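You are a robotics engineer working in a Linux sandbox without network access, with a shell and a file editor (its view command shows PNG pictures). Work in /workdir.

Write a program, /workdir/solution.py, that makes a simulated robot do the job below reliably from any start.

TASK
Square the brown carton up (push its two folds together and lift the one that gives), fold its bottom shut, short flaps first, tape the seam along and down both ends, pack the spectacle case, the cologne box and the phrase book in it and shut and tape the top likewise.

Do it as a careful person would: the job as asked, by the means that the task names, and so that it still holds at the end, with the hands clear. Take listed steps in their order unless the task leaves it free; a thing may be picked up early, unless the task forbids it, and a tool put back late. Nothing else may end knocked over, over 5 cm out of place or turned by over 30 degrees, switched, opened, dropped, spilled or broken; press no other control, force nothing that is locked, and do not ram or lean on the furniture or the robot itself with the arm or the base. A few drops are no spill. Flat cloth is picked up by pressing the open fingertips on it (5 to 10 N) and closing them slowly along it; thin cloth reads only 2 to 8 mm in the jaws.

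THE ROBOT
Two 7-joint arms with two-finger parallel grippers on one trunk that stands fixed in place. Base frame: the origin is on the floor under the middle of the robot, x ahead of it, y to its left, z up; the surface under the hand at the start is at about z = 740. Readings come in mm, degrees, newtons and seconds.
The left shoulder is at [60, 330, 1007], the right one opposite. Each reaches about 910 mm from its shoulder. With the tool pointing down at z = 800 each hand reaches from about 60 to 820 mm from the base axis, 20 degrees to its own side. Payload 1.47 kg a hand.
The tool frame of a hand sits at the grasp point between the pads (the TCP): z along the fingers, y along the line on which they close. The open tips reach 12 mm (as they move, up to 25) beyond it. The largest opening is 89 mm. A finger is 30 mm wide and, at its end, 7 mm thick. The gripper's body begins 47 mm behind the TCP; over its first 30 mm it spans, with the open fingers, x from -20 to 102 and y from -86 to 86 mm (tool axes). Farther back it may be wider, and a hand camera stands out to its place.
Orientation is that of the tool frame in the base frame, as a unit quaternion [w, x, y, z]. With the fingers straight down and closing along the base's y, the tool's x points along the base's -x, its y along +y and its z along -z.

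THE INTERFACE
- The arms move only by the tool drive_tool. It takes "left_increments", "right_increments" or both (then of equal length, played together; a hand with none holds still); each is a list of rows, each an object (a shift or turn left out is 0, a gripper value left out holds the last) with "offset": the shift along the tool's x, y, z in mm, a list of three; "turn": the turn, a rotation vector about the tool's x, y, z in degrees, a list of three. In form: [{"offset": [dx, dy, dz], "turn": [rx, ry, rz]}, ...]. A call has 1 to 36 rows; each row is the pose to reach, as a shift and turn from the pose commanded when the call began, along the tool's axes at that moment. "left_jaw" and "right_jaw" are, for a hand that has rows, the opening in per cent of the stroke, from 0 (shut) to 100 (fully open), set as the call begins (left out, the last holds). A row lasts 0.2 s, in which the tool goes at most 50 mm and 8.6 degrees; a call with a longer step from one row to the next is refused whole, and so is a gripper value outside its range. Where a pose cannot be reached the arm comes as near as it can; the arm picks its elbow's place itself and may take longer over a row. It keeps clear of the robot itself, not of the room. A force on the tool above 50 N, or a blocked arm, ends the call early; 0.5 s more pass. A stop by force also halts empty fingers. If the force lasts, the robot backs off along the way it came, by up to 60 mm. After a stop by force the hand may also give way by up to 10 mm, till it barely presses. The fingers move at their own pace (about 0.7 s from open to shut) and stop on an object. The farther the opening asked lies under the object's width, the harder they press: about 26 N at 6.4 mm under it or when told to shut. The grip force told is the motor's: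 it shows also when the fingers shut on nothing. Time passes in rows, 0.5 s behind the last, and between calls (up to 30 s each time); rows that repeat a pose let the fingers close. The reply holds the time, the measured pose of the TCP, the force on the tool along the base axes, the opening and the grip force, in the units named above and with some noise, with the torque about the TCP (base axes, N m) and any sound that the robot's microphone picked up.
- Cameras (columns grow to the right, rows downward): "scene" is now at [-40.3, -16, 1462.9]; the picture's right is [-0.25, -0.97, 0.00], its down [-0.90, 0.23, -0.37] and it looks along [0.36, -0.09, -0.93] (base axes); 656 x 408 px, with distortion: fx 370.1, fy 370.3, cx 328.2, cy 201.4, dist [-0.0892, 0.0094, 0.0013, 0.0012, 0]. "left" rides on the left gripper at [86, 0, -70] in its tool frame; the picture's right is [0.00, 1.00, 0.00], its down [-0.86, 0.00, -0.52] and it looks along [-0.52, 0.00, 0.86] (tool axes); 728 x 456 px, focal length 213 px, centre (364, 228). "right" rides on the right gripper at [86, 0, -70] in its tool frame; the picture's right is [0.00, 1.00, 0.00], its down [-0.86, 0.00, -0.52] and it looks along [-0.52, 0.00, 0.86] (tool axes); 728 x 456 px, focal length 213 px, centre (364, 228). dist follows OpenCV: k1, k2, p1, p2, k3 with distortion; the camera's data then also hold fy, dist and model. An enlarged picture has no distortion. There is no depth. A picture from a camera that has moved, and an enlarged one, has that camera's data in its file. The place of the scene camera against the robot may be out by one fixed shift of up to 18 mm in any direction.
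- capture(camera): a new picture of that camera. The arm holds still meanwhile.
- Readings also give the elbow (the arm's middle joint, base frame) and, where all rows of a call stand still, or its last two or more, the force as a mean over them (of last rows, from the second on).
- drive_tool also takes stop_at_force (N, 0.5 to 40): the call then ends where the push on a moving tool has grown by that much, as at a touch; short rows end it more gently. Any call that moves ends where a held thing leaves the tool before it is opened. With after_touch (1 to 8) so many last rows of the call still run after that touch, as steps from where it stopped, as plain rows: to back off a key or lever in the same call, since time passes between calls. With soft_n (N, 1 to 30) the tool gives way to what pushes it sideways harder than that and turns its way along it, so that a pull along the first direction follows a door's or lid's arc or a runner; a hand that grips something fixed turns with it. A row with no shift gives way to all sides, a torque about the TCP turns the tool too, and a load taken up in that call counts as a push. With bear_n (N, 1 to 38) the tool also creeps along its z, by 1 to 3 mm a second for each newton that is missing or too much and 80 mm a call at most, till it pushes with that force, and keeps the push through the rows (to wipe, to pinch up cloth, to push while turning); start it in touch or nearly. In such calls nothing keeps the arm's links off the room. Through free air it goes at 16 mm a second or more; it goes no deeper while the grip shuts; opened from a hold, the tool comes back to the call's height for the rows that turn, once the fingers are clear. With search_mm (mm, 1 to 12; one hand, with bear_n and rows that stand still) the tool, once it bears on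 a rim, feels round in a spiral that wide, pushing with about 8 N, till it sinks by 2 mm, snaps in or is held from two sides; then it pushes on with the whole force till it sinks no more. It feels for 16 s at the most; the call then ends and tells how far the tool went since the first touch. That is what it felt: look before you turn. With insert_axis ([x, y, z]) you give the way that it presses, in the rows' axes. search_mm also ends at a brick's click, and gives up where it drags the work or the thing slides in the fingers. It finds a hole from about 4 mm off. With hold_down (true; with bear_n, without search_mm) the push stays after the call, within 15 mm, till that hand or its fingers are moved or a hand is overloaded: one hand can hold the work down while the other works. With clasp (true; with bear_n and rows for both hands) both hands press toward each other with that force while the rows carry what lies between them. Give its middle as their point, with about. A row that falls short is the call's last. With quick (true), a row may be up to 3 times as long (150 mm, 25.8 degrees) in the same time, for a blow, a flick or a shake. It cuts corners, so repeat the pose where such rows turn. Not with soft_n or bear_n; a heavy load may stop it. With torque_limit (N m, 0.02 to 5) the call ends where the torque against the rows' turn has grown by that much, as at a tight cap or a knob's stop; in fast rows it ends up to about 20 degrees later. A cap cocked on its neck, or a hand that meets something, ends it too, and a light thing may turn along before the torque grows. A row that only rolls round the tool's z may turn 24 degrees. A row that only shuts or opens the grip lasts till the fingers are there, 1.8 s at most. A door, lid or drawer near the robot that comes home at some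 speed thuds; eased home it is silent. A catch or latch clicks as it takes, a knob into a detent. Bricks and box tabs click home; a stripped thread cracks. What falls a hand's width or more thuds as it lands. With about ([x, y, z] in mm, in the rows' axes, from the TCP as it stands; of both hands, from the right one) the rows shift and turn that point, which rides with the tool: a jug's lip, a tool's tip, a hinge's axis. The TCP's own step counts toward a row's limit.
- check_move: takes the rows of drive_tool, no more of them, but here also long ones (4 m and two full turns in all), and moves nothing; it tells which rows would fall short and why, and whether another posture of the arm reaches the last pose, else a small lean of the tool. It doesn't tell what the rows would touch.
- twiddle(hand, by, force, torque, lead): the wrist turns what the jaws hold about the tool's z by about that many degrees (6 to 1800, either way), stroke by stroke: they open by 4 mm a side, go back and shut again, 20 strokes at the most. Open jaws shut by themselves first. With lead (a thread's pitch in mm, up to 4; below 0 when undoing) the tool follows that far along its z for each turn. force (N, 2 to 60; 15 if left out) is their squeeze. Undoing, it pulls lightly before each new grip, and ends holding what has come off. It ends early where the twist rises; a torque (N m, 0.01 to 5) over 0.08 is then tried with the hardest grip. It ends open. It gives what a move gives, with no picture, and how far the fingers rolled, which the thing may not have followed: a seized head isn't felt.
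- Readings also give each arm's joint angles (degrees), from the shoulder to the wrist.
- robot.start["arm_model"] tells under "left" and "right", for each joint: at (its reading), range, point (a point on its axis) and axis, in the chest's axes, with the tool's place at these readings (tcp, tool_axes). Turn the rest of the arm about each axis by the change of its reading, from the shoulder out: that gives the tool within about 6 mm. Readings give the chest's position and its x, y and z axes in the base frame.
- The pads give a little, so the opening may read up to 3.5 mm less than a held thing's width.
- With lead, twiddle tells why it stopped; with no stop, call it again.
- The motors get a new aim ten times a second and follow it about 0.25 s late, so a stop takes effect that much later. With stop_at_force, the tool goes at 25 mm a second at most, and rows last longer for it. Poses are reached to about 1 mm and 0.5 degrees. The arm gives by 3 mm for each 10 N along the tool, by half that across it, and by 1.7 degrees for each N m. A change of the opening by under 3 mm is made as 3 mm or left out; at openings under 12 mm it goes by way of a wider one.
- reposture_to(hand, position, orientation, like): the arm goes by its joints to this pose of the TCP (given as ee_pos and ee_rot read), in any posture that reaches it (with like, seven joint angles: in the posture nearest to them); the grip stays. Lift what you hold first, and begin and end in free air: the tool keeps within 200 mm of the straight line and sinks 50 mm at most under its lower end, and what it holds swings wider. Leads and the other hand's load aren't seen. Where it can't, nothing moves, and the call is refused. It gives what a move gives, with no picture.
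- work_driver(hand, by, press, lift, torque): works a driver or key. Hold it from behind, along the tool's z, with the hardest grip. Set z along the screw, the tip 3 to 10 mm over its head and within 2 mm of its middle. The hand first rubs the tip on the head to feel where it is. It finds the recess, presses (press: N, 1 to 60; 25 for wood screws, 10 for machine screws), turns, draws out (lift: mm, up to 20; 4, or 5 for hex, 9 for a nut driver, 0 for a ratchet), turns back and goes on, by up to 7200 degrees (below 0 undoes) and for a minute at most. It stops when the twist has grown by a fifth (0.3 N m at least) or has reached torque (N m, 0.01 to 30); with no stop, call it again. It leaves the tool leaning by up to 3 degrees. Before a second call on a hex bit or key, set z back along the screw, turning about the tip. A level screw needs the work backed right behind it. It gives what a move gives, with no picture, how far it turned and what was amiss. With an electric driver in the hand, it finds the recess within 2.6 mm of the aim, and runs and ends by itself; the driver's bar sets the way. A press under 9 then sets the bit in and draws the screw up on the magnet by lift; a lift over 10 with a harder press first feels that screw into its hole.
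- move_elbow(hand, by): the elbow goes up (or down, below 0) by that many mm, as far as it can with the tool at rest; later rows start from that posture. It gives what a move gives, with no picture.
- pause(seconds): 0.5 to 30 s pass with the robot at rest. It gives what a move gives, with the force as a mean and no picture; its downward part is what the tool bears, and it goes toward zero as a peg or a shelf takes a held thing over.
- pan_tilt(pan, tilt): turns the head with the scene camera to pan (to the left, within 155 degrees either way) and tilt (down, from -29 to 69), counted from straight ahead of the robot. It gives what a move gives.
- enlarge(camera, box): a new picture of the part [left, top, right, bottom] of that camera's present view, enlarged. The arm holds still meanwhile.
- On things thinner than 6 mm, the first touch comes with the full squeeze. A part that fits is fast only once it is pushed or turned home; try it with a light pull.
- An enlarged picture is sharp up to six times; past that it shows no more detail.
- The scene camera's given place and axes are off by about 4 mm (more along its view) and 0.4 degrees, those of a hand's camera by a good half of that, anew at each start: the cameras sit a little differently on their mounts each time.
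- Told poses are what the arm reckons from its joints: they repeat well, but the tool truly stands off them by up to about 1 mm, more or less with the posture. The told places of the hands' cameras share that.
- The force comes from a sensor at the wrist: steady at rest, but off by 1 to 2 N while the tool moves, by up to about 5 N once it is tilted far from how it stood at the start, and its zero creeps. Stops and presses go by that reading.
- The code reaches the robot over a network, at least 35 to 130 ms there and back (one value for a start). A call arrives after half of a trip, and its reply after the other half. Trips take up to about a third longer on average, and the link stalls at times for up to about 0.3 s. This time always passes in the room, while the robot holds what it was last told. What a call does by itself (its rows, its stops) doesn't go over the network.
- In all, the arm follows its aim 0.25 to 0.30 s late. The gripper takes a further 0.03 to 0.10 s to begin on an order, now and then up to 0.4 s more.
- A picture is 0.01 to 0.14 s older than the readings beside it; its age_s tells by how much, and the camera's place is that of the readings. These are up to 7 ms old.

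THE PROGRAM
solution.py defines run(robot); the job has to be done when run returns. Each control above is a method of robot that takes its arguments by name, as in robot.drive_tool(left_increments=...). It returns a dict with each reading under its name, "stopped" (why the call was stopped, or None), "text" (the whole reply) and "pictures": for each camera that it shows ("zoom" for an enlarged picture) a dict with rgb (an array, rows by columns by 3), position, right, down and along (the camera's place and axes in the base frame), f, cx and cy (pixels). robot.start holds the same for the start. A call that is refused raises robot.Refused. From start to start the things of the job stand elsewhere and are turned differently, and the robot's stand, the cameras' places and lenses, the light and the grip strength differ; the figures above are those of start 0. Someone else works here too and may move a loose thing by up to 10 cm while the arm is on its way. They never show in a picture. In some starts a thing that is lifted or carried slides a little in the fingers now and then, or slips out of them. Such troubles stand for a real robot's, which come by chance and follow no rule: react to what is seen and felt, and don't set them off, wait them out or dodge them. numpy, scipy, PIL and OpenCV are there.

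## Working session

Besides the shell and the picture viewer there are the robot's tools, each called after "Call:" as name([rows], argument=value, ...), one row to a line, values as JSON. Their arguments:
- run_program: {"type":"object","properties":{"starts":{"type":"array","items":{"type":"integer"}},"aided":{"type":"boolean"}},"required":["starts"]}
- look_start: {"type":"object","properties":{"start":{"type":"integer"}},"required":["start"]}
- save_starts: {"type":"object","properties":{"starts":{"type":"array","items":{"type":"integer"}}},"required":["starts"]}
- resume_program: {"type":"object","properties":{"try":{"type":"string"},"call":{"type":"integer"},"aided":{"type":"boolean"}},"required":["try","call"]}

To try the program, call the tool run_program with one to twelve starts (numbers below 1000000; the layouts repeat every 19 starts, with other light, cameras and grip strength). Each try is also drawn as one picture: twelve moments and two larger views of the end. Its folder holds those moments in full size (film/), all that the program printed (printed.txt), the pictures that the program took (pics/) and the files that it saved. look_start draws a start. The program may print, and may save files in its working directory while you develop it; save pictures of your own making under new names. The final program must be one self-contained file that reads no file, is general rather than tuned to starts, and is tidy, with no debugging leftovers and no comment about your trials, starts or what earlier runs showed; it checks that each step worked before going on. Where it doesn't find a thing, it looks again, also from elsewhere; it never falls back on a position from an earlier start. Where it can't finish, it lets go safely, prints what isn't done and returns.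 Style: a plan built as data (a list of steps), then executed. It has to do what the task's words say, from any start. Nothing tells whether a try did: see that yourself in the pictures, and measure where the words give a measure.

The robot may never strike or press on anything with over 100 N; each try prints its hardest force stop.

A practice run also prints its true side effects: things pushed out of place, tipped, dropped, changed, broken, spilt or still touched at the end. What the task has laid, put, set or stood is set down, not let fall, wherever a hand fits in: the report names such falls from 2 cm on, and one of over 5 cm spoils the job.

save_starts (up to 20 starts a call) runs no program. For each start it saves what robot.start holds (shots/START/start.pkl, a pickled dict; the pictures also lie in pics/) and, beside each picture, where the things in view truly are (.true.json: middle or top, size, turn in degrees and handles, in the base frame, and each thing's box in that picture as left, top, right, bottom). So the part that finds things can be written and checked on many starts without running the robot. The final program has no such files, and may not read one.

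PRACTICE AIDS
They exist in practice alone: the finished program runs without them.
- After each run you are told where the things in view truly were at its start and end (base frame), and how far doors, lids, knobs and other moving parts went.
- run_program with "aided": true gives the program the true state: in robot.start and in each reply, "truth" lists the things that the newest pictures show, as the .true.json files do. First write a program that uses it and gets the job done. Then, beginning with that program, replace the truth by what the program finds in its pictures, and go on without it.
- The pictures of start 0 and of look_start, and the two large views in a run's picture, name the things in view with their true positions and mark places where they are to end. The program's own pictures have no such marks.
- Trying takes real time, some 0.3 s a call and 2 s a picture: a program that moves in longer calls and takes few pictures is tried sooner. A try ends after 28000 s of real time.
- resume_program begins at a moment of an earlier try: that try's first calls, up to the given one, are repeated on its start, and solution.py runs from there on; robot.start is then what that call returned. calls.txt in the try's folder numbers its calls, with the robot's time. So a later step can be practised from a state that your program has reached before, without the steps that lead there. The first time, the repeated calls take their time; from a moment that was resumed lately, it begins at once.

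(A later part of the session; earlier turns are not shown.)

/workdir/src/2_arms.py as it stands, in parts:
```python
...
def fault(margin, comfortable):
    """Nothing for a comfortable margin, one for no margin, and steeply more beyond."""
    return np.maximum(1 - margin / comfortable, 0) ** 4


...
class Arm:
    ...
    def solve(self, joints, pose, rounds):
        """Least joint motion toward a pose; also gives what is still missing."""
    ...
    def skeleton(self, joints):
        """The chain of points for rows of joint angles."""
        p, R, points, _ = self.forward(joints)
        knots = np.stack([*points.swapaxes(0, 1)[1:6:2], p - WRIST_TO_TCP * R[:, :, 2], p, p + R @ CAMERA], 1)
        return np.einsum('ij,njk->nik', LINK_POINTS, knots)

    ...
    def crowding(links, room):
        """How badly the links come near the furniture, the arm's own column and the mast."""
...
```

```bash
cd /workdir; sed -n 361,700p src/6_job.py
```

```text
            x, y, _ = end.place(top_of(name))
            reach = np.linalg.norm((end @ grips[0].tool).p - shoulder)
            return (fault(min(clearance(swept, *obstacle) for obstacle in self.obstacles(name)), 15)
                    + min(self.cramped(name, self.way_to(taker, end, grip), grip.wide + 30) for grip in grips)
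                    + fault(min(720 - reach, reach - 220), 150)
                    + fault(min(x - self.room.front, self.room.left - y) - 30, 60))

        return min((turn(Z, angle) @ X * length for angle in range(0, 360, 20) for length in (60, 100)), key=way_fault)

    def draw_clear(self, name, way):
        """With a fingertip, draws a thing that is out of reach or too hemmed in for a grip to a better place."""
        hands, thing = self.hands, self.things[name]
        _, hand, touch = self.best_grip(name, touches(name, thing), lambda _, touch: [thing.moved(way) @ touch.tool])
        _, above, at = self.reach_for(name, hand, touch, [thing.moved(way) @ touch.tool])
        hands.feel_way({hand: [above, at.moved(6 * Z)]})
        hands.press({hand: -Z}, 6 if name in ITEMS else 14, 3.5)
        hands.shift({hand: way}, 6)
        self.things[name] = self.things[name].moved(way)
        hands.move({hand: self.way_to(hand, self.things[name], touch)[1::-1]}, 10)
        self.aim_at(name, hand, touch)

    def aim_at(self, name, hand, grip):
        self.things[name] = self.home_in(name, self.things[name], lambda seen: {hand: self.way_to(hand, seen, grip)[0]})

    def reach_for(self, name, hand, grip, onward):
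        """Takes a hand over a thing, in a posture that also suits the onward poses; gives the way down."""
        self.park(OTHER[hand])
        self.enter({hand: [*self.way_to(hand, self.things[name], grip), *onward]}, {hand: grip.wide})
        self.aim_at(name, hand, grip)
        self.hands.tare(hand)
        return self.way_to(hand, self.things[name], grip)

    def take(self, name, hand, grip, onward=()):
        """Grips a thing and lifts it a little."""
        hands = self.hands
        way = self.reach_for(name, hand, grip, onward)
        hands.feel_way({hand: way[1:]})
        hands.grip(hand, name, grip)
        seen = hands.load.first_seen = self.eyes.load_in_hand() or grip.tool.inverse()
        if abs((seen @ grip.tool).p[0]) > 14 or abs(hands.opening(hand) - grip.width) > 4.5:
            hands.let_go(grip.wide)
            raise Trouble(f'the {name} is not well in the fingers')
        self.places.setdefault(name, self.things[name])
        hands.move({hand: way[1]}, 15)

    def lower_load(self, pose):
        """Lowers the load toward a pose of the tool till it is felt to stand; tells whether it got there."""
        hands, hand = self.hands, self.hands.load.hand
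        self.eyes.watch_load()
        pose = pose @ hands.slid(hand)
        hands.move({hand: pose.at_height(hands.aim[hand].p[2])})
        if not hands.move({hand: pose.moved(14 * Z)}, 15, stop_at_force=6):
            hands.shift({hand: -30 * Z}, 1.5, stop_at_force=4)
        note('seated at', hands.pose(hand).p[2] - pose.p[2])
        return hands.pose(hand).p[2] < pose.p[2] + 12

    def put_back(self):
        """Sets whatever is held down in the place that it came from."""
        load = self.hands.load
        if load:
            way = self.way_to(load.hand, self.places[load.name], load.grip)
            self.enter({load.hand: way}, {})
            if not self.lower_load(way[-1]):
                self.hands.shift({load.hand: 40 * Z}, 15)
                self.lower_load(way[-1])
            self.hands.let_go(load.grip.wide)
            self.things[load.name] = self.places.pop(load.name)
            self.hands.shift({load.hand: 50 * Z}, 15)

    # -- the tape

    def lay_strip(self, middle):
        """One strip: up the left end, along the seam, down the right end, cut on the blade."""
        top = middle + LONG_HINGE + HALF_BOARD
        seam, low = top + ROLLER, top - TAIL
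        way_in = [carrying_gun(-AT_WALL - 60, top + 85), carrying_gun(AT_WALL + 35, top + 85),
                  taping(AT_WALL + 40, top, 0)]
        way_out = [taping(-AT_WALL - 20, low + 10, 36), taping(-AT_WALL - 20, top, 30), way_in[0]]
        aside, hover = astride_seam(top + 58, 45).moved(-100 * X), astride_seam(top + 58, -55)
        ways = in_turn({'right': way_in, 'left': [aside] * 3}, {'left': [hover, astride_seam(top, -55)]},
                       {'right': [taping(AT_WALL + 12, low, 0), taping(AT_WALL, seam, 0), taping(80, seam, 0)]},
                       {'left': [hover, aside]}, {'right': [taping(20, seam, 33), taping(-80, seam, 55)]},
                       {'left': [astride_seam(top + 50, 62), astride_seam(top, 62)]},
                       {'right': [taping(-AT_WALL, seam, 55), taping(-AT_WALL, low, 55)] + way_out})
        # Only with its fingers shut does the left hand pass the right shoulder.
        self.hands.set_jaws({'left': 0})
        self.enter(self.in_base(ways), {})
        self.follow({'right': way_in[1]}, 25)
        try:
            self.feel_way({'right': way_in[2]})
            self.aim_at_carton({'left': aside, 'right': way_in[2]})
            self.follow({'left': hover})
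            self.hands.tare(*SIDE)
            self.pin_flaps(top, -55)
            require(np.all(np.less(self.eyes.watch_load(), (20, 15))), 'the tape gun has slid too far')
            self.follow({'right': way_in[2]}, 15)
            seam += self.tape_left_end(top)
            self.follow({'left': hover}, 10)
            self.hands.set_jaws({'left': 0})
            self.follow({'left': aside}, 20)
        except Trouble:
            # The arms are crossed here, and part only the way they came.
            self.hands.ease_off()
            self.hands.shift({'left': 45 * Z, 'right': 20 * Z}, 15)
            self.hands.set_jaws({'left': 0})
            self.follow({'left': aside}, 20)
            self.follow({'right': way_in[::-1]}, 20)
            raise
        self.follow({'right': [taping(place, seam, np.interp(place, [-20, 80], [55, 0]), -9 * Z)
                               for place in sweep(76, -80, 6)]}, 12)
        peek(self, 'seam')
        self.follow({'left': astride_seam(top + 50, 62)})
        self.pin_flaps(top, 62)
        self.tape_right_end(top, seam)
        self.follow({'right': way_out}, 15)
        self.follow({'left': astride_seam(top + 40, 62)}, 10)

    def pin_flaps(self, top, along):
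        """The left hand holds both long flaps down, and the carton in its place."""
        self.hands.set_jaws({'left': STROKE})
        self.follow({'left': astride_seam(top + 2, along)}, 6)
        self.hands.press({'left': -Z}, 17, 3.5)

    def tape_left_end(self, top):
        """Rolls up the wall and onto the top; gives how much higher than reckoned the roller bears there."""
        hands, along, seam = self.hands, self.carton.R[:, 1], top + ROLLER
        self.follow({'right': [taping(AT_WALL + gap, top - TAIL, 0) for gap in (12, 0)]}, 15)
        hands.press({'right': -along}, 8, 0.8, 45)
        hands.shift({'right': (TAIL - 12) * Z}, 4)
        peek(self, 'wall 1')
        hands.shift({'right': (10 + ROLLER) * Z}, 3)
        peek(self, 'up')
        for lift in range(-1, 8, 2):
            self.follow({'right': [taping(AT_WALL - 24, seam + lift, 0)] * 3}, 3)
            if hands.force('right') @ along < 2.8:
                break
        note('lift', lift)
        peek(self, 'in')
        hands.press({'right': -Z}, 10, 3.5)
        peek(self, 'pressed')
        hands.shift({'right': -16 * along}, 4)
        peek(self, 'corner')
        require(hands.force('right') @ along < 4, 'the roller is caught on the corner')
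        return hands.aim['right'].p[2] - self.in_base({'right': taping(0, seam, 0, -10 * Z)})['right'][0].p[2]

    def tape_right_end(self, top, seam):
        """Rolls over the edge and down the wall, and tilts the blade into the tape."""
        over_the_edge = [taping(-AT_WALL - 10, top + up, 55) for up in (4, -8)]
        self.follow({'right': [taping(-AT_WALL, seam, 55, -9 * Z), *over_the_edge]}, 4)
        peek(self, 'corner 2')
        self.hands.press({'right': self.carton.R[:, 1]}, 8, 0.8, 45)
        self.hands.shift({'right': (12 - TAIL) * Z}, 4)
        peek(self, 'wall 2')
        self.follow({'right': [taping(-AT_WALL, top - TAIL, lean, 4 * Y) for lean in sweep(55, 36, 2)]})
        peek(self, 'cut')

    # -- packing

    def pack(self, name):
        hands = self.hands
        grips, seated = grips_for(ITEMS[name])
        above = seated.at_height(235)

        def onward(hand, grip):
            lifted = hands.arms[hand].in_reach((self.things[name] @ grip.tool).at_height(TABLE + 235))
            return [*by_the_far_side(lifted, self.carton @ above), self.carton @ seated]

        hand, grip = self.choose_grip(name, grips, onward)
        self.take(name, hand, grip, onward(hand, grip))
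        hands.move({hand: onward(hand, grip)[:-1]}, 22)
        self.aim_at_carton({hand: above})
        require(self.lower_load(self.carton @ seated), f'the {name} does not go in')
        hands.let_go(grip.width + 7)
        hands.shift({hand: (above.p[2] - seated.p[2]) * Z}, 15)

    # -- when something has gone wrong

    def lay_out(self, name):
        """Lifts the tape gun by its tail till it hangs, and lays it out in its place, right side up."""
        hands, place = self.hands, self.places[GUN]

        def onward(hand, grip):
            upright = turn(Z, 0 if name == GUN else 180) @ grip.tool.R
            down = [place @ laying_out(slope, upright) for slope in sweep(78, 0, 6)]
            tail, in_reach = self.things[name] @ grip.tool, hands.arms[hand].in_reach
            height = TABLE + (340 if tail.p[1] < self.carton.p[1] - 220 else 520)
            over = Pose(down[0].p, place.R @ upright)
            across = by_the_far_side(in_reach(tail.at_height(height)), in_reach(over.at_height(height)))
            return [*across, down[0].moved(30 * Z), *down]

        hand, grip = self.choose_grip(name, tail_grips(name), onward)
        self.take(name, hand, grip, onward(hand, grip))
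        way = onward(hand, grip)
        hands.move({hand: way[:4]}, 20, 5)
        peek(self, 'hangs')
        hands.move({hand: way[4]}, 2, stop_at_force=3)
        peek(self, 'touch')
        hands.move({hand: way[5:]}, 10)
        peek(self, 'lies')
        hands.let_go(grip.wide)
        hands.shift({hand: 60 * Z}, 15)
        del self.things[name]
        self.things[GUN] = place

    def lay_flat(self, name):
        """Takes a tape gun that stands on edge by its roll, and lays it on its side well clear of the carton."""
        hands = self.hands
        # The spot is turned so that the tipped hand leans away from the carton.
        spot = on_table(self.carton.p[0] + 200, self.carton.p[1] - 420, 45 if name == ON_BELLY else -33)

        def onward(_, grip):
            return [Pose((spot @ grip.hover).p, self.things[name].R @ grip.tool.R)]

        hand, grip = self.choose_grip(name, roll_grips(name), onward)
        self.take(name, hand, grip)
        down = spot @ past_balance(name) @ grip.tool
        away = down @ STILL.moved(-70 * Z)
        self.enter({hand: [down.moved(90 * Z), down, away]}, {})
        peek(self, 'tilted')
        self.lower_load(down)
        peek(self, 'touch')
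        hands.let_go(grip.wide)
        peek(self, 'open')
        hands.move({hand: away}, 8)
        peek(self, 'lies')

    def find_gun(self):
        """Notes where the tape gun has come to rest, and tells which way up."""
        self.things = {name: pose for name, pose in self.things.items() if name in ITEMS}
        self.look_around()
        options, others = [], {**self.things, self.shape: self.carton}
        for view in self.viewpoints():
            view.hide([part for name, pose in others.items() for part in outline(name, pose)])
            options += [(*search(name, view, self.places[GUN], 800), name) for name in LIES]
            doubt, pose, name = min(options, key=itemgetter(0))
            if doubt <= SURE_FIT:
                break
        require(doubt < ROUGH_FIT, 'the tape gun is nowhere to be seen')
        self.things[name] = pose
        return name

    def retrieve_gun(self):
        """Sees to it that the tape gun can be taken again after a fall, and that the carton is still on its site."""
        name = self.find_gun()
        if name in ON_EDGE:
            self.lay_flat(name)
            name = self.find_gun()
        require(name not in ON_EDGE, 'the tape gun still stands on edge')
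        if name == OVERTURNED or self.awkwardness(name, 'right', TAPING_GRIP) > TOLERABLE:
            self.lay_out(name)
        if np.any(np.greater(self.carton.gap(self.site), (60, 12))):
            self.roll(WORKPLACE, angle=0)

    def return_gun(self):
        if GUN in self.places:
            self.take(GUN, 'right', TAPING_GRIP)
            self.put_back()

    def recover(self):
        """Gets back to empty hands and a known table."""
        self.hands.back_out()
        self.put_back()
        if GUN in self.places:
            self.retrieve_gun()
        else:
            self.look_around()

    def let_go_anywhere(self):
        load = self.hands.load
        if load:
            self.lower_load(self.hands.aim[load.hand].at_height(TABLE + 30))
            self.hands.let_go(load.grip.wide)

    def give_up(self):
        for measure in (self.hands.back_out, self.put_back, self.let_go_anywhere, partial(self.park, *SIDE)):
            with suppress(Trouble, ValueError):
                measure()


# ------------------------------------------------------------------ the plan

ATTEMPTS = 6


class Step(NamedTuple):
    title: str
    actions: list
    check: Callable = None    # tells whether the step's goal is reached, where the actions do not see to that


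def make_plan(job):
    def carton_step(title, shape, action, *arguments):
        return Step(title, [partial(action, *arguments)], partial(job.has_become, shape))

    def tape_steps(title, shape, middle):
        actions = [partial(job.take, GUN, 'right', TAPING_GRIP), partial(job.lay_strip, middle), job.put_back]
        return [Step(title, actions, partial(job.is_taped, shape, middle)),
                Step('leave the tape gun in its place', [job.return_gun])]

    return [
        Step('find the things', [job.align_head, job.survey]),
        Step('square the carton up', [job.slide_flat, job.square_up], partial(job.has_become, 'tube')),
        carton_step('stand it bottom up', 'upended', job.roll, WORKPLACE),
        carton_step('fold the bottom shut', 'bottom folded', job.shut_bottom),
        *tape_steps('tape the bottom', 'bottom taped', BOTTOM_UP),
        carton_step('lay it on its side', 'on its side', job.roll, WORKPLACE),
        carton_step('stand it top up', 'open', job.roll, PACKING_PLACE),
        carton_step('spread the top flaps', 'flared', job.flare_flaps),
        *[Step(f'pack the {name}', [partial(job.pack, name)], partial(job.is_packed, name)) for name in ITEMS],
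        carton_step('fold the top shut', 'top folded', job.shut_top),
        *tape_steps('tape the top', 'top taped', TOP_UP),
        Step('take the hands clear', [partial(job.park, *SIDE)]),
    ]


def carry_out(job, step):
    """Tries a step till it has worked; tells whether it has."""
    for attempt in range(ATTEMPTS):
        try:
            if attempt:
                job.recover()
                if step.check and step.check():
                    return True
            for action in step.actions:
                action()
            require(not step.check or step.check(), 'it does not look done')
            return True
        except (Trouble, ValueError) as trouble:
            print(f'Could not {step.title}: {trouble}.')
    return False


def run(robot):
    job = Job(robot)
    plan = make_plan(job)
    for number, step in enumerate(plan):
        if not carry_out(job, step):
            job.give_up()
            print('Not done: ' + '; '.join(left.title for left in plan[number:]) + '.')
            return
```

```bash
cd /workdir; cat /tmp/t12.py; cat dev/t_dry.py; cat dev/hooks.py | head -120; ls runs | tail -5
```

```text
import glob,json,re,collections,numpy as np
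S=collections.defaultdict(list)
for d in sorted(glob.glob('/workdir/runs/07[258]_*')):
    log=open(d+'/log.txt').read()
    if 'Could not' in log: continue
    T={int(l.split()[0]):float(l.split()[1]) for l in open(d+'/calls.txt')}
    for part in log.split('== ')[1:]:
        st=int(part.split()[0]); cnt=collections.Counter()
        for n,h,q,f in re.findall(r'(\d+) ([lr]) q \[([-\d ]+)\].*fault ([\d.]+)',part):
            n=int(n); S[st,h,cnt[h]].append((np.array(q.split(),float),float(f),T[n]-T[n-1])); cnt[h]+=1
for k in sorted(S):
    if k[0] not in (2,4,6,7,13): continue
    C=[]
    for x in S[k]:
        for c in C:
            if np.abs(c[0][0]-x[0]).max()<45: c.append(x); break
        else: C.append([x])
    print(k,'dt',np.percentile([x[2] for x in S[k]],[50,90,100]).round(1))
    for c in sorted(C,key=len)[::-1][:4]: print('     ',len(c),np.mean([x[0] for x in c],0).astype(int),round(np.mean([x[1] for x in c]),2))
exec(open('/workdir/dev/dry.py').read())
for k in map(int,sys.argv[1:]):
    f,t,r=saved(k); print(k,*dry(f,t,r),flush=True)

# ======================= dev hooks
import os, builtins, json, time, traceback, pickle
_log = open('log.txt', 'w'); np.set_printoptions(precision=1, suppress=True, linewidth=170)
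def print(*a): builtins.print(*a, file=_log, flush=True)
_call = Hands.call; _truth = open('truth.jsonl', 'w'); Hands.n = 0; VERBOSE = False; PEEK = 1
def _state(t):
    t = {x['name'].replace('brown carton ', ''): x for x in t}; g = lambda n: str(int(t[n]['now'])) if n in t else '?'; W = ('left', 'right', 'front', 'back')
    c = t.get('brown carton')
    return f"wall {g('left wall')} {g('right wall')} B " + ' '.join(g(w + ' bottom flap') for w in W) + ' T ' + ' '.join(g(w + ' top flap') for w in W) + (f" {[int(v) for v in c['centre']]} {c['yaw']:.0f} {c['tilt']}" if c else '')
def _logged(self, name, **k):
    try: r = _call(self, name, **k)
    except Trouble as t: print(f'   {Hands.n} REFUSED', str(t)[:200]); raise
    Hands.n += 1; Hands.moved |= name != 'capture'
    for sounds in re.findall(r'heard:(.*)', r['text']): _heard.extend(w[0] for w in re.findall(r'[a-z]+', sounds) if w in ('rip', 'snap'))
    if name == 'capture': _caps[k['camera']] += 1; _T.update({t['name'].replace('brown carton ', ''): t for t in r.get('truth') or []})
    for l in r['text'].split('\n'):
        key = l.split(':')[0]
        if not (key.startswith(('left_', 'right_', 'chest', 'head p', 'time', 'taken', 'stops so far', 'hardest press')) or 'joints allow' in key or 'cy of its own' in l or 'as was asked' in l or l in ('heard: rip', 'heard: snap') or 'tool changed' in l or l == 'every row is in reach') and l.strip(): print(f'   {Hands.n} >>', l[:170])
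    if r.get('truth') and name in ('capture', 'enlarge'): _truth.write(json.dumps({'n': Hands.n, 'time': r.get('time'), 'truth': r['truth']}) + '\n'); _truth.flush()
    if name == 'reposture_to': print(f"   {Hands.n} {k['hand'][0]} q", np.array(r[k['hand'] + '_joint angles']).astype(int), *(['like', np.array(k['like']).astype(int)] if np.abs(np.array(r[k['hand'] + '_joint angles']) - k['like']).max() > 10 else []), f'fault {Arm.last:.2f}')
    if VERBOSE and name == 'drive_tool':
        for h in SIDE:
            if h + '_increments' in k: print(f'   {Hands.n} {h[0]}', self.pose(h).p, 'F', self.force(h), 'w', self.opening(h), *([self.joints(h).astype(int)] if VERBOSE > 1 else []))
    return r
Hands.call = _logged
_plan = Hands.rank_postures
def _plan2(self, *a):
    r = _plan(self, *a); Arm.last = r[1].min(); return r
Hands.rank_postures = _plan2
_view = Eyes.view; _find = find; _T = {}; _looks = open('looks.jsonl', 'w'); _caps = dict.fromkeys(('left', 'right', 'scene'), 0)
def _view2(self, cam, hidden=()):
    if Hands.moved: _T.clear()
    Hands.moved = False; v = _view(self, cam, hidden); v.cam = cam; v.n = Hands.n; v.shot = _caps[cam]; v.reply = {k: v for k, v in self.hands.reply.items() if k.endswith(('angles', 'width', 'ee_pos', 'ee_rot'))}; v.load = self.hands.load and self.hands.load.name; return v
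Eyes.view = _view2; Hands.moved = True
def _true(name, pose):
    t = _T; g = lambda n: np.array(t[n]['centre'])
    if name in ITEMS or name == 'tape gun':
        n = 'red tape gun' if name == 'tape gun' else name
        if n not in t: return None
        return (g(n) - pose.place(vec(-141.5, 50.2, 0) if name == 'tape gun' else 0 * Y))[:2], (t[n]['yaw'] - pose.yaw + 45) % 90 - 45
    if 'brown carton' not in t: return None
    dy = t['brown carton']['yaw'] + 90 - pose.yaw
    if name == 'flat': return (g('brown carton') - pose.place(70 * Y))[:2], dy
    for a, b in (('left wall', 'right wall'), ('brown carton', 'back wall')):
        if a in t and b in t: return ((g(a) + g(b)) / 2 - pose.p)[:2], dy
def find(name, views, guess, reach):
    s = _find(name, views, guess, reach); e = _true(name, s.pose); cams = ''.join(v.cam[0] for v in views)
    print(f'   see {name} [{cams}] at', s.pose.p[:2], f'{s.pose.yaw:.1f} bend {s.bend:.0f} misfit {s.misfit:.2f} moved {guess.gap(s.pose)[0]:.0f}', *(['err', -e[0], f'{-e[1]:.1f}'] if e else []))
    _looks.write(json.dumps({'shots': [[v.cam, v.shot] for v in views], 'n': Hands.n, 'load': views[0].load, 'reply': views[0].reply, 'shape': name, 'guess': [*guess.p[:2], guess.yaw], 'reach': reach, 'true': e and [*(s.pose.p[:2] + e[0]), s.pose.yaw + e[1]]}) + '\n'); _looks.flush()
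    return s
_fih = find_in_hand
def find_in_hand(name, view, tool, grip):
    s = _fih(name, view, tool, grip); o = tool.inverse() @ s.pose @ grip
    t = [t for n, t in _T.items() if n.endswith(name)]
    print(f'   inhand {name}', o.p, f'{turn_between(np.eye(3), o.R)[1]:.1f} misfit {s.misfit:.2f}', *(['true centre', tool.inverse().place(np.array(t[0]['centre']))] if t else []))
    return s
_st = shows_tape
def shows_tape(view, carton, points):
    across = carton.place(points[:, None] + np.outer([-12, -6, 6, 12, -52, -42, 42, 52], X)); tint = view.sample(view.distance['card'] - view.distance['tape'], across)
    print('   tape', view.cam, (100 * (np.median(tint[:, :4], 1) - np.median(tint[:, 4:], 1))).astype(int)); return _st(view, carton, points)
def _inhand(job):
    load = job.hands.load
    if load:
        t = [t for t in job.hands.call('capture', camera=load.hand).get('truth') or [] if t['name'].endswith(load.name)]
        if t:
            o = job.hands.pose(load.hand).inverse().place(np.array(t[0]['centre'])); first = _held.setdefault(id(load), (o, load))[0]
            if np.linalg.norm(o - first) > 4: print('   SLID', load.name, o - first); _held[id(load)] = (o, load)
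_held = {}; _heard = []; note = print
def peek(job, tag=''):
    if PEEK == 0 and tag != '':
        if tag == 'cut': print('   heard', ''.join(_heard)); _heard.clear()
        elif job.hands.load: _heard.append('|')
        return
    _inhand(job)
    r = job.hands.call('capture', camera='scene')
    if r.get('truth'): print('   peek', tag, _state(r['truth']), *(['FL', job.hands.force('left'), 'FR', job.hands.force('right'), ''.join(_heard)] if tag != '' else []))
def _save(job, i):
    f = lambda p: [*p.p[:2], p.yaw]
    json.dump({'n': Hands.n, 'shape': job.shape, 'things': {n: f(p) for n, p in job.things.items()}, 'places': {n: f(p) for n, p in job.places.items() if n == GUN}, 'room': list(map(float, job.room)), 'carton': f(job.carton), 'head': job.eyes.offsets['scene'].tolist()}, open(f'state{i}.json', 'w'))
def _traced(f):
    def g():
        try: return f()
        except (Trouble, ValueError): print('   at', [f'{f.name}:{f.lineno}' for f in traceback.extract_tb(__import__('sys').exc_info()[2])][1:], 'call', Hands.n); raise
    return g
_carry_out = carry_out; _make_plan = make_plan; SPAN = [0, 99]
def make_plan(job):
    plan = [s._replace(actions=[_traced(a) for a in s.actions], check=s.check and _traced(s.check)) for s in _make_plan(job)]
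    job.recover = _traced(job.recover); job.titles = [s.title for s in plan]; _save(job, SPAN[0])
    return plan[SPAN[0]:SPAN[1]] + [Step('extra', [partial(f, job)]) for f in EXTRA]
EXTRA = []
def carry_out(job, step):
    i = job.titles.index(step.title, getattr(job, 'at', SPAN[0])) if step.title in job.titles else 98; job.at = i
    print(f'== {i} {step.title} call {Hands.n} t {job.hands.reply["time"]:.0f}')
    ok = _carry_out(job, step); peek(job); _save(job, i + 1)
    if i == 0: print('   room', np.array(job.room), job.eyes.offsets['scene'])
    return ok
def resume(first, last, state, model):
    SPAN[:] = first, last; init = Job.__init__
    def f(self, robot):
        robot.start = {**robot.start, **model} if state else robot.start
        if 'left_ee_pos' not in robot.start: robot.start = {**robot.start, **robot.pause(seconds=.5)}
        init(self, robot)
        if state:
            Hands.n = state['n']; self.things = {n: on_table(*v) for n, v in state['things'].items()}; self.room = Room(*state['room'])
            self.places = {n: on_table(*v) for n, v in state.get('places', {}).items()}; self.carton = on_table(*state['carton']); self.shape = state.get('shape'); self.site = self.carton; self.eyes.offsets['scene'] = vec(*state.get('head', (0, 0, 0)))
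    Job.__init__ = f
085_start177
085_start178
085_start179
085_start180
086_start176
```

```bash
cd /workdir; sed -i "s/07\[258\]_\*/0[678][0-9]_*/" /tmp/t12.py; python3 /tmp/t12.py 2>&1 | head -120; cat dev/dry.py; cat dev/do
```

```text
(2, 'l', 0) dt [3.5 4.7 5.1]
      18 [106 -59 -50 141 -80  39  -9] 0.36
      7 [ 53 -32  -9 148 -10   7 -51] 0.27
      2 [ 27 -37  22 147  43  12 -88] 0.22
      1 [ 36   6   6  82   0  91 134] 0.16
(2, 'l', 1) dt [3.6 4.1 4.2]
      28 [ 41 -18  -5 116  25  62 117] 0.2
(2, 'r', 0) dt [4.6 4.7 5.3]
      27 [  28  -59  -53  133    7   63 -126] 0.45
      1 [-35 -15  13 105   3  89  66] 0.14
(2, 'r', 1) dt [3.3 4.2 4.4]
      28 [-14 -11 -21 103  21 104  56] 0.22
(4, 'l', 0) dt [4.  4.1 4.8]
      28 [-30 -39 -11 122  -7  95 -40] 0.17
      1 [ 16 -13  21 106  18  75 126] 0.05
(4, 'l', 1) dt [2.7 2.7 3.5]
      28 [ 43 -51  14 158   0  14  12] 0.21
      1 [ 18 -19  14 117  34  66 113] 0.02
(4, 'l', 2) dt [3.3 4.  4.1]
      28 [ 36 -15  -2 115  28  64 113] 0.13
(4, 'r', 0) dt [3.5 3.9 4. ]
      20 [-25 -20 -19 122  36  58 -74] 0.66
      3 [ -8 -14 -16 122  15  28 -29] 0.65
      3 [-41  12 -17  85  48  88 -99] 0.67
      2 [ 35 -65 -44 139 -53  51  18] 0.76
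(4, 'r', 1) dt [2.5 2.9 3. ]
      26 [-21 -21   0  97   0 103 -18] 0.12
      2 [ 35 -31 -33  97 -17 107   1] 0.14
      1 [-18 -12 -18 105  22 105  56] 0.02
(4, 'r', 2) dt [2.  2.8 3. ]
      21 [-54 -18   2 108  41  75 -74] 0.61
      3 [ 10 -47 -25 128 -19  50  -1] 0.69
      2 [-28  -8   1 106  21  41 -29] 0.6
      2 [-63  15   9  69  42  93 -86] 0.62
(4, 'r', 3) dt [3.6 3.8 5.1]
      28 [-44 -12   1 105  25 106  52] 0.13
(6, 'l', 0) dt [4.4 4.8 5.1]
      21 [ 55 -37  -8 151  -7   8 -55] 0.22
      4 [112 -66 -49 143 -83  45  -8] 0.32
      2 [ 42 -38   7 151  27  10 -81] 0.2
(6, 'l', 1) dt [3.8 4.  4.7]
      23 [  5 -19  23 115  37  68 108] 0.2
      4 [ 61 -19 -21 118  19  59 122] 0.21
(6, 'r', 0) dt [4.4 4.5 5.1]
      27 [  19  -66  -49  138    5   66 -123] 0.43
(6, 'r', 1) dt [3.3 3.8 4.4]
      27 [-13 -11 -21 104  21 104  56] 0.23
(7, 'l', 0) dt [4.3 5.  5.7]
      14 [114 -66 -46 144 -85  51  -1] 0.41
      14 [ 41 -38   8 151  18   9 -71] 0.34
(7, 'l', 1) dt [3.6 4.  4.5]
      14 [ 62 -19 -23 118  18  60 122] 0.2
      14 [  3 -19  24 116  38  69 108] 0.2
(7, 'r', 0) dt [4.5 4.5 4.6]
      28 [  22  -65  -51  136    5   67 -124] 0.63
(7, 'r', 1) dt [3.4 3.4 3.5]
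      28 [-13 -12 -21 104  21 104  57] 0.23
(13, 'l', 0) dt [4.  4.2 6.2]
      27 [-42 -38  -5 123  -3  94 -46] 0.17
      1 [ 71 -33 -30 136  37  39 -71] 0.4
(13, 'l', 1) dt [2.5 2.6 6.6]
      27 [ 24 -56  34 154  32  19  -3] 0.26
      1 [ 34 -19   0 118  28  62 118] 0.2
(13, 'l', 2) dt [3.6 3.6 3.8]
      27 [ 21 -18  10 117  32  63 115] 0.13
(13, 'r', 0) dt [3.3 3.8 3.9]
      17 [-28 -21 -17 122  37  61 -77] 0.66
      4 [-23 -25 -12 125  23  56 -50] 0.55
      3 [-11 -17 -13 125  15  28 -28] 0.66
      2 [-43  12 -14  84  47  86 -97] 0.67
(13, 'r', 1) dt [2.5 2.9 4.3]
      25 [-20 -16   0  93   0 102 -23] 0.17
      2 [ 29 -23 -33  94 -13 105  -8] 0.18
      1 [-19  -8 -16 101  23 105  55] 0.12
(13, 'r', 2) dt [1.9 2.7 2.9]
      20 [-51 -19   1 110  41  73 -72] 0.61
      3 [ 11 -48 -25 128 -19  51  -1] 0.7
      2 [-29  -8   3 105  21  41 -30] 0.59
      2 [-61  15   6  69  43  94 -87] 0.62
(13, 'r', 3) dt [3.6 3.8 3.9]
      27 [-38  -6   1  99  24 106  52] 0.13
"""kinematic dry run of the whole job: dry(flat, things, room, site) -> faults per step"""
exec(open('/workdir/dev/offline.py').read())
def peek(*a): pass
def note(*a): print(*a)
class DryHands(Hands):
    def __init__(s):
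        super().__init__(FakeRobot); s.reply=dict(START); s.log=[]
        for h in SIDE: set_joints(s,h,HOME[h])
    def rank_postures(s,*a):
        r=super().rank_postures(*a); s.last=r[1].min(); return r
    def falling_short(s,rows):
        for h,r in rows.items():
            g=np.array([a.gap(b) for a,b in zip(r,r[1:])]).sum(0); s.longest=np.maximum(getattr(s,'longest',0),g)
        return []
    def call(s,name,**k):
        if name=='reposture_to': set_joints(s,k['hand'],k['like']); s.log.append(s.last)
        return {'stopped':None}
    def play(s,rows,openings=None,**o):
        for h,ps in rows.items():
            q=s.joints(h)[None]
            for p in ps[2::3]+ps[-1:]: q,m=s.arms[h].solve(q,p,3)
            set_joints(s,h,q[0]); s.aim[h]=ps[-1]
    def check_load(s): pass
    def press(s,*a,**k): pass
    def pose(s,h): return s.aim[h] if hasattr(s,'aim') and not getattr(s,'raw',0) else Hands.pose(s,h)
    def opening(s,h): return s.load.grip.width if s.load else 50
_sj=set_joints
def set_joints(h,hand,q): h.raw=1; _sj(h,hand,q); h.raw=0
class DryEyes:
    def __init__(s,h): s.hands=h
    def look(s,c): return []
    def load_in_hand(s): return s.hands.load.grip.tool.inverse()
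    def watch_load(s): return 0,0
def dry(flat,things,room,steps=range(1,16),show=('pack fault',)):
    global require,print,find,shows_tape,area_inside
    job=Job(FakeRobot); job.hands=DryHands(); job.eyes=DryEyes(job.hands); job.carton,job.things,job.room=flat,dict(things),room
    out=[]; notes=[]
    import builtins; require=lambda *a:None; print=lambda *a:notes.append(round(float(a[1]),2)) if a[0] in show else None; find=lambda n,v,g,r:Sighting(g,0,0)
    job.is_packed=lambda n:job.things.pop(n)
    plan=make_plan(job)
    for i in steps:
        job.hands.log=[]
        for a in plan[i].actions: a()
        if plan[i].check: plan[i].check()
        out.append(round(float(max(job.hands.log or [0])),2))
    print=builtins.print
    return job.carton.p[:2],job.hands.longest,out,notes
def layout(k):
    T={t['name']:t for c in('scene','left','right') for t in json.load(open(f'/workdir/shots/{k}/pics/000_{c}.true.json'))['things']}
    st=pickle.load(open(f'/workdir/shots/{k}/start.pkl','rb')); h=fake_hands(st); V=[View(st['pictures'][c],h.outlines()) for c in('scene','left','right')]
    def thing(n):
        t=T.get({'flat':'brown carton','tape gun':'red tape gun'}.get(n,n))
        if t is None: return min((find(n,[v],on_table(450,-200),900) for v in V),key=lambda s:s.misfit).pose
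        if n=='flat': return on_table(*t['centre'][:2],t['yaw']+90)@Pose(-70*Y,np.eye(3))
        if n=='tape gun': return on_table(*t['centre'][:2],t['yaw'])@Pose(vec(141.5,-50.2,0),np.eye(3))
        return on_table(*t['centre'][:2],t['yaw']+(90 if t['size'][0]<t['size'][1] else 0))
    flat=thing('flat'); things={n:thing(n) for n in['tape gun',*ITEMS]}
    return flat,things,find_room(V[0],flat,things)
def saved(k):
    f,t,r=pickle.load(open('/workdir/dev/layouts.pkl','rb'))[k]; return on_table(*f),{n:on_table(*p) for n,p in t.items()},Room(*r)
#!/bin/bash
# run a python edit script from stdin with ed.py loaded
cd /workdir/dev && python3 -c "from ed import *
import sys; exec(sys.stdin.read())"
```

```bash
cd /workdir; python3 dev/t_dry.py 0 3 7 > /tmp/dry_before.txt 2>&1; cat /tmp/dry_before.txt
dev/do <<'E'
sub(A,"""        joints, links, to_limit, short = first, [], [], []
        for pose in rows:
            joints, missing = self.solve(joints, pose, 4)
            links.append(self.skeleton(joints))
            to_limit.append(np.minimum(joints - self.limits[:, 0], self.limits[:, 1] - joints).min(1))
            short.append(missing)
        links = np.stack(links, 1)
        faults = (fault(np.min(to_limit, 0) - 4, 30) + np.max(short, 0) / 2 + self.crowding(links, room)
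                  + (first[:, 2] / 200) ** 2 + np.abs(first - present).sum(1) / 2000)
""","""        joints, course, short = first, [], []
        for pose in rows:
            joints, missing = self.solve(joints, pose, 4)
            course.append(joints)
            short.append(missing)
        links, course = np.stack([self.skeleton(joints) for joints in course], 1), np.array(course)
        to_limit = np.minimum(course - self.limits[:, 0], self.limits[:, 1] - course).min((0, 2))
        straight_wrist = course[:, :, 5].min(0) < 10    # from there the arm may go on in either of two ways
        faults = (fault(to_limit - 4, 30) + np.max(short, 0) / 2 + self.crowding(links, room) + 0.3 * straight_wrist
                  + (first[:, 2] / 200) ** 2 + np.abs(first - present).sum(1) / 2000)
""")
E
python3 dev/t_dry.py 0 3 7; cat dev/offline.py | head -30; cat dev/build
```

```text
0 [ 380. -210.] [1638.   178.6] [0.16, 0.43, 0.04, 0.76, 0.0, 0.41, 0.71, 0.12, 0.1, 0.09, 0.08, 0.36, 0.77, 0.0, 0.17] [0.08, 0.04, 0.08]
3 [ 380. -210.] [1749.8  178.6] [0.19, 0.37, 0.04, 0.67, 0.0, 0.44, 0.71, 0.12, 0.16, 0.07, 0.1, 0.44, 0.66, 0.0, 0.17] [0.09, 0.07, 0.1]
7 [ 380. -220.] [1562.   178.6] [0.21, 0.44, 0.04, 0.65, 0.0, 0.44, 0.64, 0.12, 0.1, 0.09, 0.09, 0.34, 0.65, 0.0, 0.17] [0.1, 0.05, 0.09]
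0 [ 380. -210.] [1638.   178.6] [0.16, 0.43, 0.04, 0.76, 0.0, 0.41, 0.71, 0.12, 0.1, 0.1, 0.08, 0.67, 0.77, 0.0, 0.17] [0.08, 0.04, 0.08]
3 [ 380. -210.] [1749.8  178.6] [0.19, 0.37, 0.04, 0.67, 0.0, 0.44, 0.71, 0.12, 0.17, 0.07, 0.11, 0.74, 0.66, 0.0, 0.17] [0.09, 0.07, 0.11]
7 [ 380. -220.] [1562.   178.6] [0.26, 0.44, 0.04, 0.65, 0.0, 0.44, 0.64, 0.12, 0.1, 0.09, 0.09, 0.36, 0.65, 0.0, 0.17] [0.09, 0.05, 0.09]
import glob,pickle,sys,json,time
exec(''.join(open(p).read() for p in sorted(glob.glob('/workdir/src/*.py'))))
sys.path.insert(0,'/workdir/dev')
from pic import load
from PIL import Image
np.set_printoptions(precision=1,suppress=True,linewidth=170)
START=pickle.load(open('/workdir/shots/0/start.pkl','rb'))
class FakeRobot: start=START
def fake_hands(reply=None):
    h=Hands(FakeRobot); h.reply={**START,**(reply or {})}; h.aim={k:h.pose(k) for k in SIDE}; return h
def set_joints(h,hand,q):
    p,R,_,_=h.arms[hand].forward(np.array(q,float)[None]); x,y,z,w=Rotation.from_matrix(R[0]).as_quat()
    h.reply={**h.reply,hand+'_joint angles':list(q),hand+'_ee_pos':p[0],hand+'_ee_rot':[w,x,y,z]}; h.aim[hand]=h.pose(hand)
HOME={'left':vec(-42,-38,-5,123,-3,94,-46),'right':vec(6,-50,-30,121,-23,103,-19)}
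def draw(view,rgb,name,s,colours=None):
    ev=view.evidence(colours or SHAPES[name].colour); im=np.stack([np.clip(-ev,0,1)*120+ev.clip(0,1)*255,ev.clip(0,1)*255,np.clip(-ev,0,1)*160],2)*.5+np.clip(view.light*1.3,0,255)[...,None]*.5
    im=im.astype(np.uint8).copy()
    if s is not None:
        m=view.mask([s.pose.place(p) for p in SHAPES[name].parts(s.bend)]); cv2.drawContours(im,cv2.findContours(m,cv2.RETR_LIST,cv2.CHAIN_APPROX_NONE)[0],-1,(0,255,255),1)
    return im
def tile(ims,cols,w,out='/tmp/s.png'):
    ims=[cv2.resize(i,(w,int(w*456/728)),interpolation=cv2.INTER_AREA) for i in ims]
    while len(ims)%cols: ims.append(ims[0]*0)
    Image.fromarray(np.vstack([np.hstack(ims[i:i+cols]) for i in range(0,len(ims),cols)])).save(out)
def hand_boxes(w):
    t=tip_reach(w); h=w/2; k=float(np.interp(w,[0,55,64,88.7],[52,75,78.5,86]))
    B=[]
    for s in(-1,1):
        B+=[(-15,15,*sorted((s*h,s*(h+7))),t-9,t),(-15,15,*sorted((s*h,s*(h+13))),t-43,t-9),(-20,20,*sorted((s*h*.7,s*(h+13+k)/2)),t-60,t-43),(-20,20,*sorted((s*20,s*k)),t-85,t-58)]
    return np.array(B+[(-38,38,-52,52,-110,-47),(-42,42,-42,42,-280,-110),(70,106,-15,15,-97,-65),(38,80,-10,10,-125,-95),(-57,-32,-17,17,-120,-80)],float)
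#!/usr/bin/env python3
"""build [final] [truth] [v|vv] [from=RUN:STEP] [to=STEP] [extra=file]"""
import sys,glob,json,pickle,os
os.chdir('/workdir'); A=dict((a.split('=')+[1])[:2] for a in sys.argv[1:])
parts=sorted(glob.glob('src/*.py'))
s=''.join(open(p).read() for p in parts)
import re
if 'final' in A: s=re.sub(r'(?m)^ +(peek|note)\(.*\n','',s)
if 'truth' in A: s+=open('dev/truth_eyes.py').read()
if 'final' not in A:
    s+=open('dev/hooks.py').read()
    if 'v' in A or 'vv' in A: s+='VERBOSE = %d\n'%(2 if 'vv' in A else 1)
    if 'quiet' in A: s+='PEEK = 0\n'
    first,state,model=0,None,None
    if 'from' in A:
        run,first=map(int,A['from'].split(':')); d=glob.glob(f"runs/{run:03d}_start{A.get('s','*')}")[0]; state=json.load(open(f'{d}/state{first}.json'))
        st=pickle.load(open('shots/%d/start.pkl'%(int(d.split('start')[1])%19),'rb')); model={k:st[k] for k in('arm_model','chest position','chest axes')}
        print('resume',os.path.basename(d),state['n'])
    s+=f"resume({first}, {int(A.get('to',99))}, {state!r}, {model!r})\n"
    if 'extra' in A: s+=open(A['extra']).read()
open('solution.py','w').write(s); compile(s,'solution.py','exec')
```

```bash
cd /workdir; sed -e "s/if k\[0\] not in (2,4,6,7,13)/if k[0] not in (12,1,3,8)/" /tmp/t12.py > /tmp/t13.py; python3 /tmp/t13.py 2>&1 | head -70; grep -n "" runs/085_start176/log.txt | sed -n '/== 2 /,$p' | head -40
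```

```text
(1, 'l', 0) dt [3.1 3.4 3.6]
      28 [ 30   0   2  94  19  71 -59] 0.11
(1, 'l', 1) dt [5.  5.1 5.1]
      27 [ 33   4   9  84   0  90 133] 0.17
(1, 'l', 2) dt [1.3 1.5 1.5]
      27 [ 24 -14   3 113  30  66 110] 0.04
(1, 'r', 0) dt [2.7 3.3 3.4]
      19 [ -20    6   -6   82   20  103 -121] 0.14
      6 [  -1   -7  -26   97   19   95 -107] 0.14
      3 [ 47 -60 -47 116 -17  99 -67] 0.16
(1, 'r', 1) dt [4.6 4.7 5.4]
      26 [-14 -15  -4 105  -1  89  69] 0.14
      1 [ 15 -23 -26 110 -10  91  80] 0.18
(1, 'r', 2) dt [1.4 1.5 1.6]
      27 [-22  -4 -12  97  24 104  56] 0.05
(3, 'l', 0) dt [2.  2.5 4.1]
      27 [ 44 -11  -3 105  12  73 128] 0.04
      1 [ 63 -33 -21 146 -33   8 -35] 0.26
(3, 'l', 1) dt [1.2 1.9 3.7]
      17 [ 55 -17 -16 116  21  61 120] 0.02
      11 [ 20 -17  11 116  32  65 112] 0.04
(3, 'r', 0) dt [1.3 1.4 5.3]
      27 [-16 -18 -10 108  11  97  62] 0.03
      1 [  32  -56  -56  131    9   64 -129] 0.43
(3, 'r', 1) dt [1.1 1.8 3.3]
      28 [-18 -11 -18 104  22 104  55] 0.03
(8, 'l', 0) dt [4.7 4.7 4.8]
      26 [ 39 -26   0 124  29  60 -60] 0.11
      1 [ 64 -27 -19 126  18  56 -53] 0.11
      1 [119 -70 -45 145 -88  59   1] 0.41
(8, 'l', 1) dt [4.4 4.6 5.2]
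      16 [ 46 -17 -10 117  24  62 117] 0.12
      12 [ 18 -17  12 115  33  66 111] 0.11
(8, 'r', 0) dt [4.5 4.5 4.6]
      27 [  -9   -3  -25   97   26  105 -121] 0.11
      1 [  25  -65  -52  135    5   69 -126] 0.71
(8, 'r', 1) dt [4.3 4.4 5.2]
      28 [-20 -11 -15 104  22 104  56] 0.13
(12, 'l', 0) dt [3.9 6.6 7. ]
      27 [ 45 -28 -10 134  50  47 -80] 0.36
      1 [ 14  17   1  68   0  94 -90] 0.07
(12, 'l', 1) dt [6.5 6.6 6.8]
      27 [ 22 -19  10 118  32  63 115] 0.27
(12, 'r', 0) dt [3.1 3.8 4. ]
      27 [-12 -17  -4 107  -1  89 -18] 0.22
(12, 'r', 1) dt [4.4 4.5 4.7]
      27 [-17  -9 -16 101  22 105  54] 0.13
34:== 2 stand it bottom up call 82 t 146
35:   84 l q [113 -62 -53 139 -85  44  -6] fault 0.35
36:   85 r q [  29  -58  -54  133    8   63 -127] like [ 54 -92 -54 131 -31  71 -93] fault 0.42
37:   see tube [lr] at [ 429.7 -212.3] -4.5 bend 2 misfit 0.06 moved 5 err [ 2.2 -5.3] -3.5
38:   102 l q [ 61 -19 -21 118  19  60 123] fault 0.21
39:   103 r q [-13 -12 -22 105  21 104  57] fault 0.23
40:   see tube [lr] at [ 371. -256.] -22.9 bend 14 misfit 0.27 moved 11 err [-9.5 -6. ] -22.9
41:   see upended [lr] at [ 379.2 -253.1] 2.8 bend 7 misfit 0.06 moved 3 err [-1.3 -3.1] 2.8
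42:   peek  wall 85 85 B 0 0 0 0 T 0 0 0 ? [309, -245, 859] -90 90
43:== 3 fold the bottom shut call 109 t 205
44:   111 l q [ 57 -13 -13 108   9  72 134] fault 0.04
45:   112 r q [-16 -17 -11 107  11  98  61] fault 0.02
46:   see upended [lr] at [ 380. -253.] 1.4 bend 5 misfit 0.07 moved 1 err [-0.5 -3. ] 1.4
47:   135 l q [ 50 -19 -11 119  23  60 122] fault 0.02
48:   136 r q [-17 -11 -19 103  22 105  55] fault 0.02
49:   see upended [lr] at [ 383.7 -257.2] -0.6 bend 7 misfit 0.24 moved 6 err [-0.3 -2.7] 0.4
50:   see bottom folded [lr] at [ 384.3 -257.8] 0.1 bend 3 misfit 0.06 moved 6 err [ 0.3 -3.3] 1.1
51:   peek  wall 87 87 B 95 96 51 53 T 0 0 ? 1 [313, -250, 859] -91 90
52:== 4 tape the bottom call 142 t 281
53:   144 l q [-32 -39 -11 123  -7  95 -41] fault 0.17
54:   148 r q [-35 -34 -22 132  31  63 -76] fault 0.68
55:   see tape gun [r] at [ 547.5 -587. ] 10.9 bend 5 misfit 0.03 moved 11 err [1.1 1.5] 0.9
56:   inhand tape gun [ 1.4 -1.3 -2.3] 0.2 misfit 0.03 true centre [ 36.8 -16.8  40.2]
57:INJECT tape gun at [ 347 -591 1122] call 162
58:   161 >> heard: thud
59:   at ['lay_strip:1524', 'enter:1113', 'begin:497', 'withdraw:443', 'move:404', '_play2:1905', 'set_jaws:414', '_play2:1907', 'play:362', 'check_load:392'] call 162
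60:Could not tape the bottom: the tape gun slipped out of the fingers.
61:   164 r q [-45 -38  -3 123  -2  94 -48] fault 0.07
62:   see bottom folded [s] at [ 383.2 -254. ] -0.6 bend 5 misfit 0.02 moved 4
63:   see spectacle case [s] at [457.  161.7] 6.6 bend 0 misfit 0.03 moved 0 err [1.  4.7] -0.4
64:   see cologne box [s] at [326.8  61.5] -70.2 bend 0 misfit 0.02 moved 99 err [-1.2  5.5] 0.8
65:   see phrase book [s] at [576.7  39.5] -47.1 bend -0 misfit 0.02 moved 2 err [0.7 3.5] 1.9
66:   see tape gun [s] at [ 278.1 -189.6] 153.2 bend 0 misfit 1.00 moved 480 err [ 41.7 466.8] 44.2
67:   see overturned tape gun [s] at [ 241.4 -659.6] 108.5 bend 1 misfit 0.03 moved 315
68:   see tape gun on its belly [s] at [ 439.3 -636.1] -4.6 bend 0 misfit 0.44 moved 119
69:   see tape gun on its back [s] at [ 326.9 -611.3] 117.8 bend 1 misfit 0.36 moved 222
70:   see tape gun on its roll [s] at [ 304.1 -841.4] -83.3 bend 0 misfit 0.45 moved 352
71:   see tape gun [s] at [ 235.4 -260.1] -166.4 bend -0 misfit 1.00 moved 452 err [ 44.7 489.3] -5.4
72:   see overturned tape gun [s] at [ 238.5 -661.2] 110.7 bend -0 misfit 0.03 moved 318
73:   see tape gun on its belly [s] at [ 437.  -648.5] -11.0 bend 17 misfit 0.45 moved 127
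```

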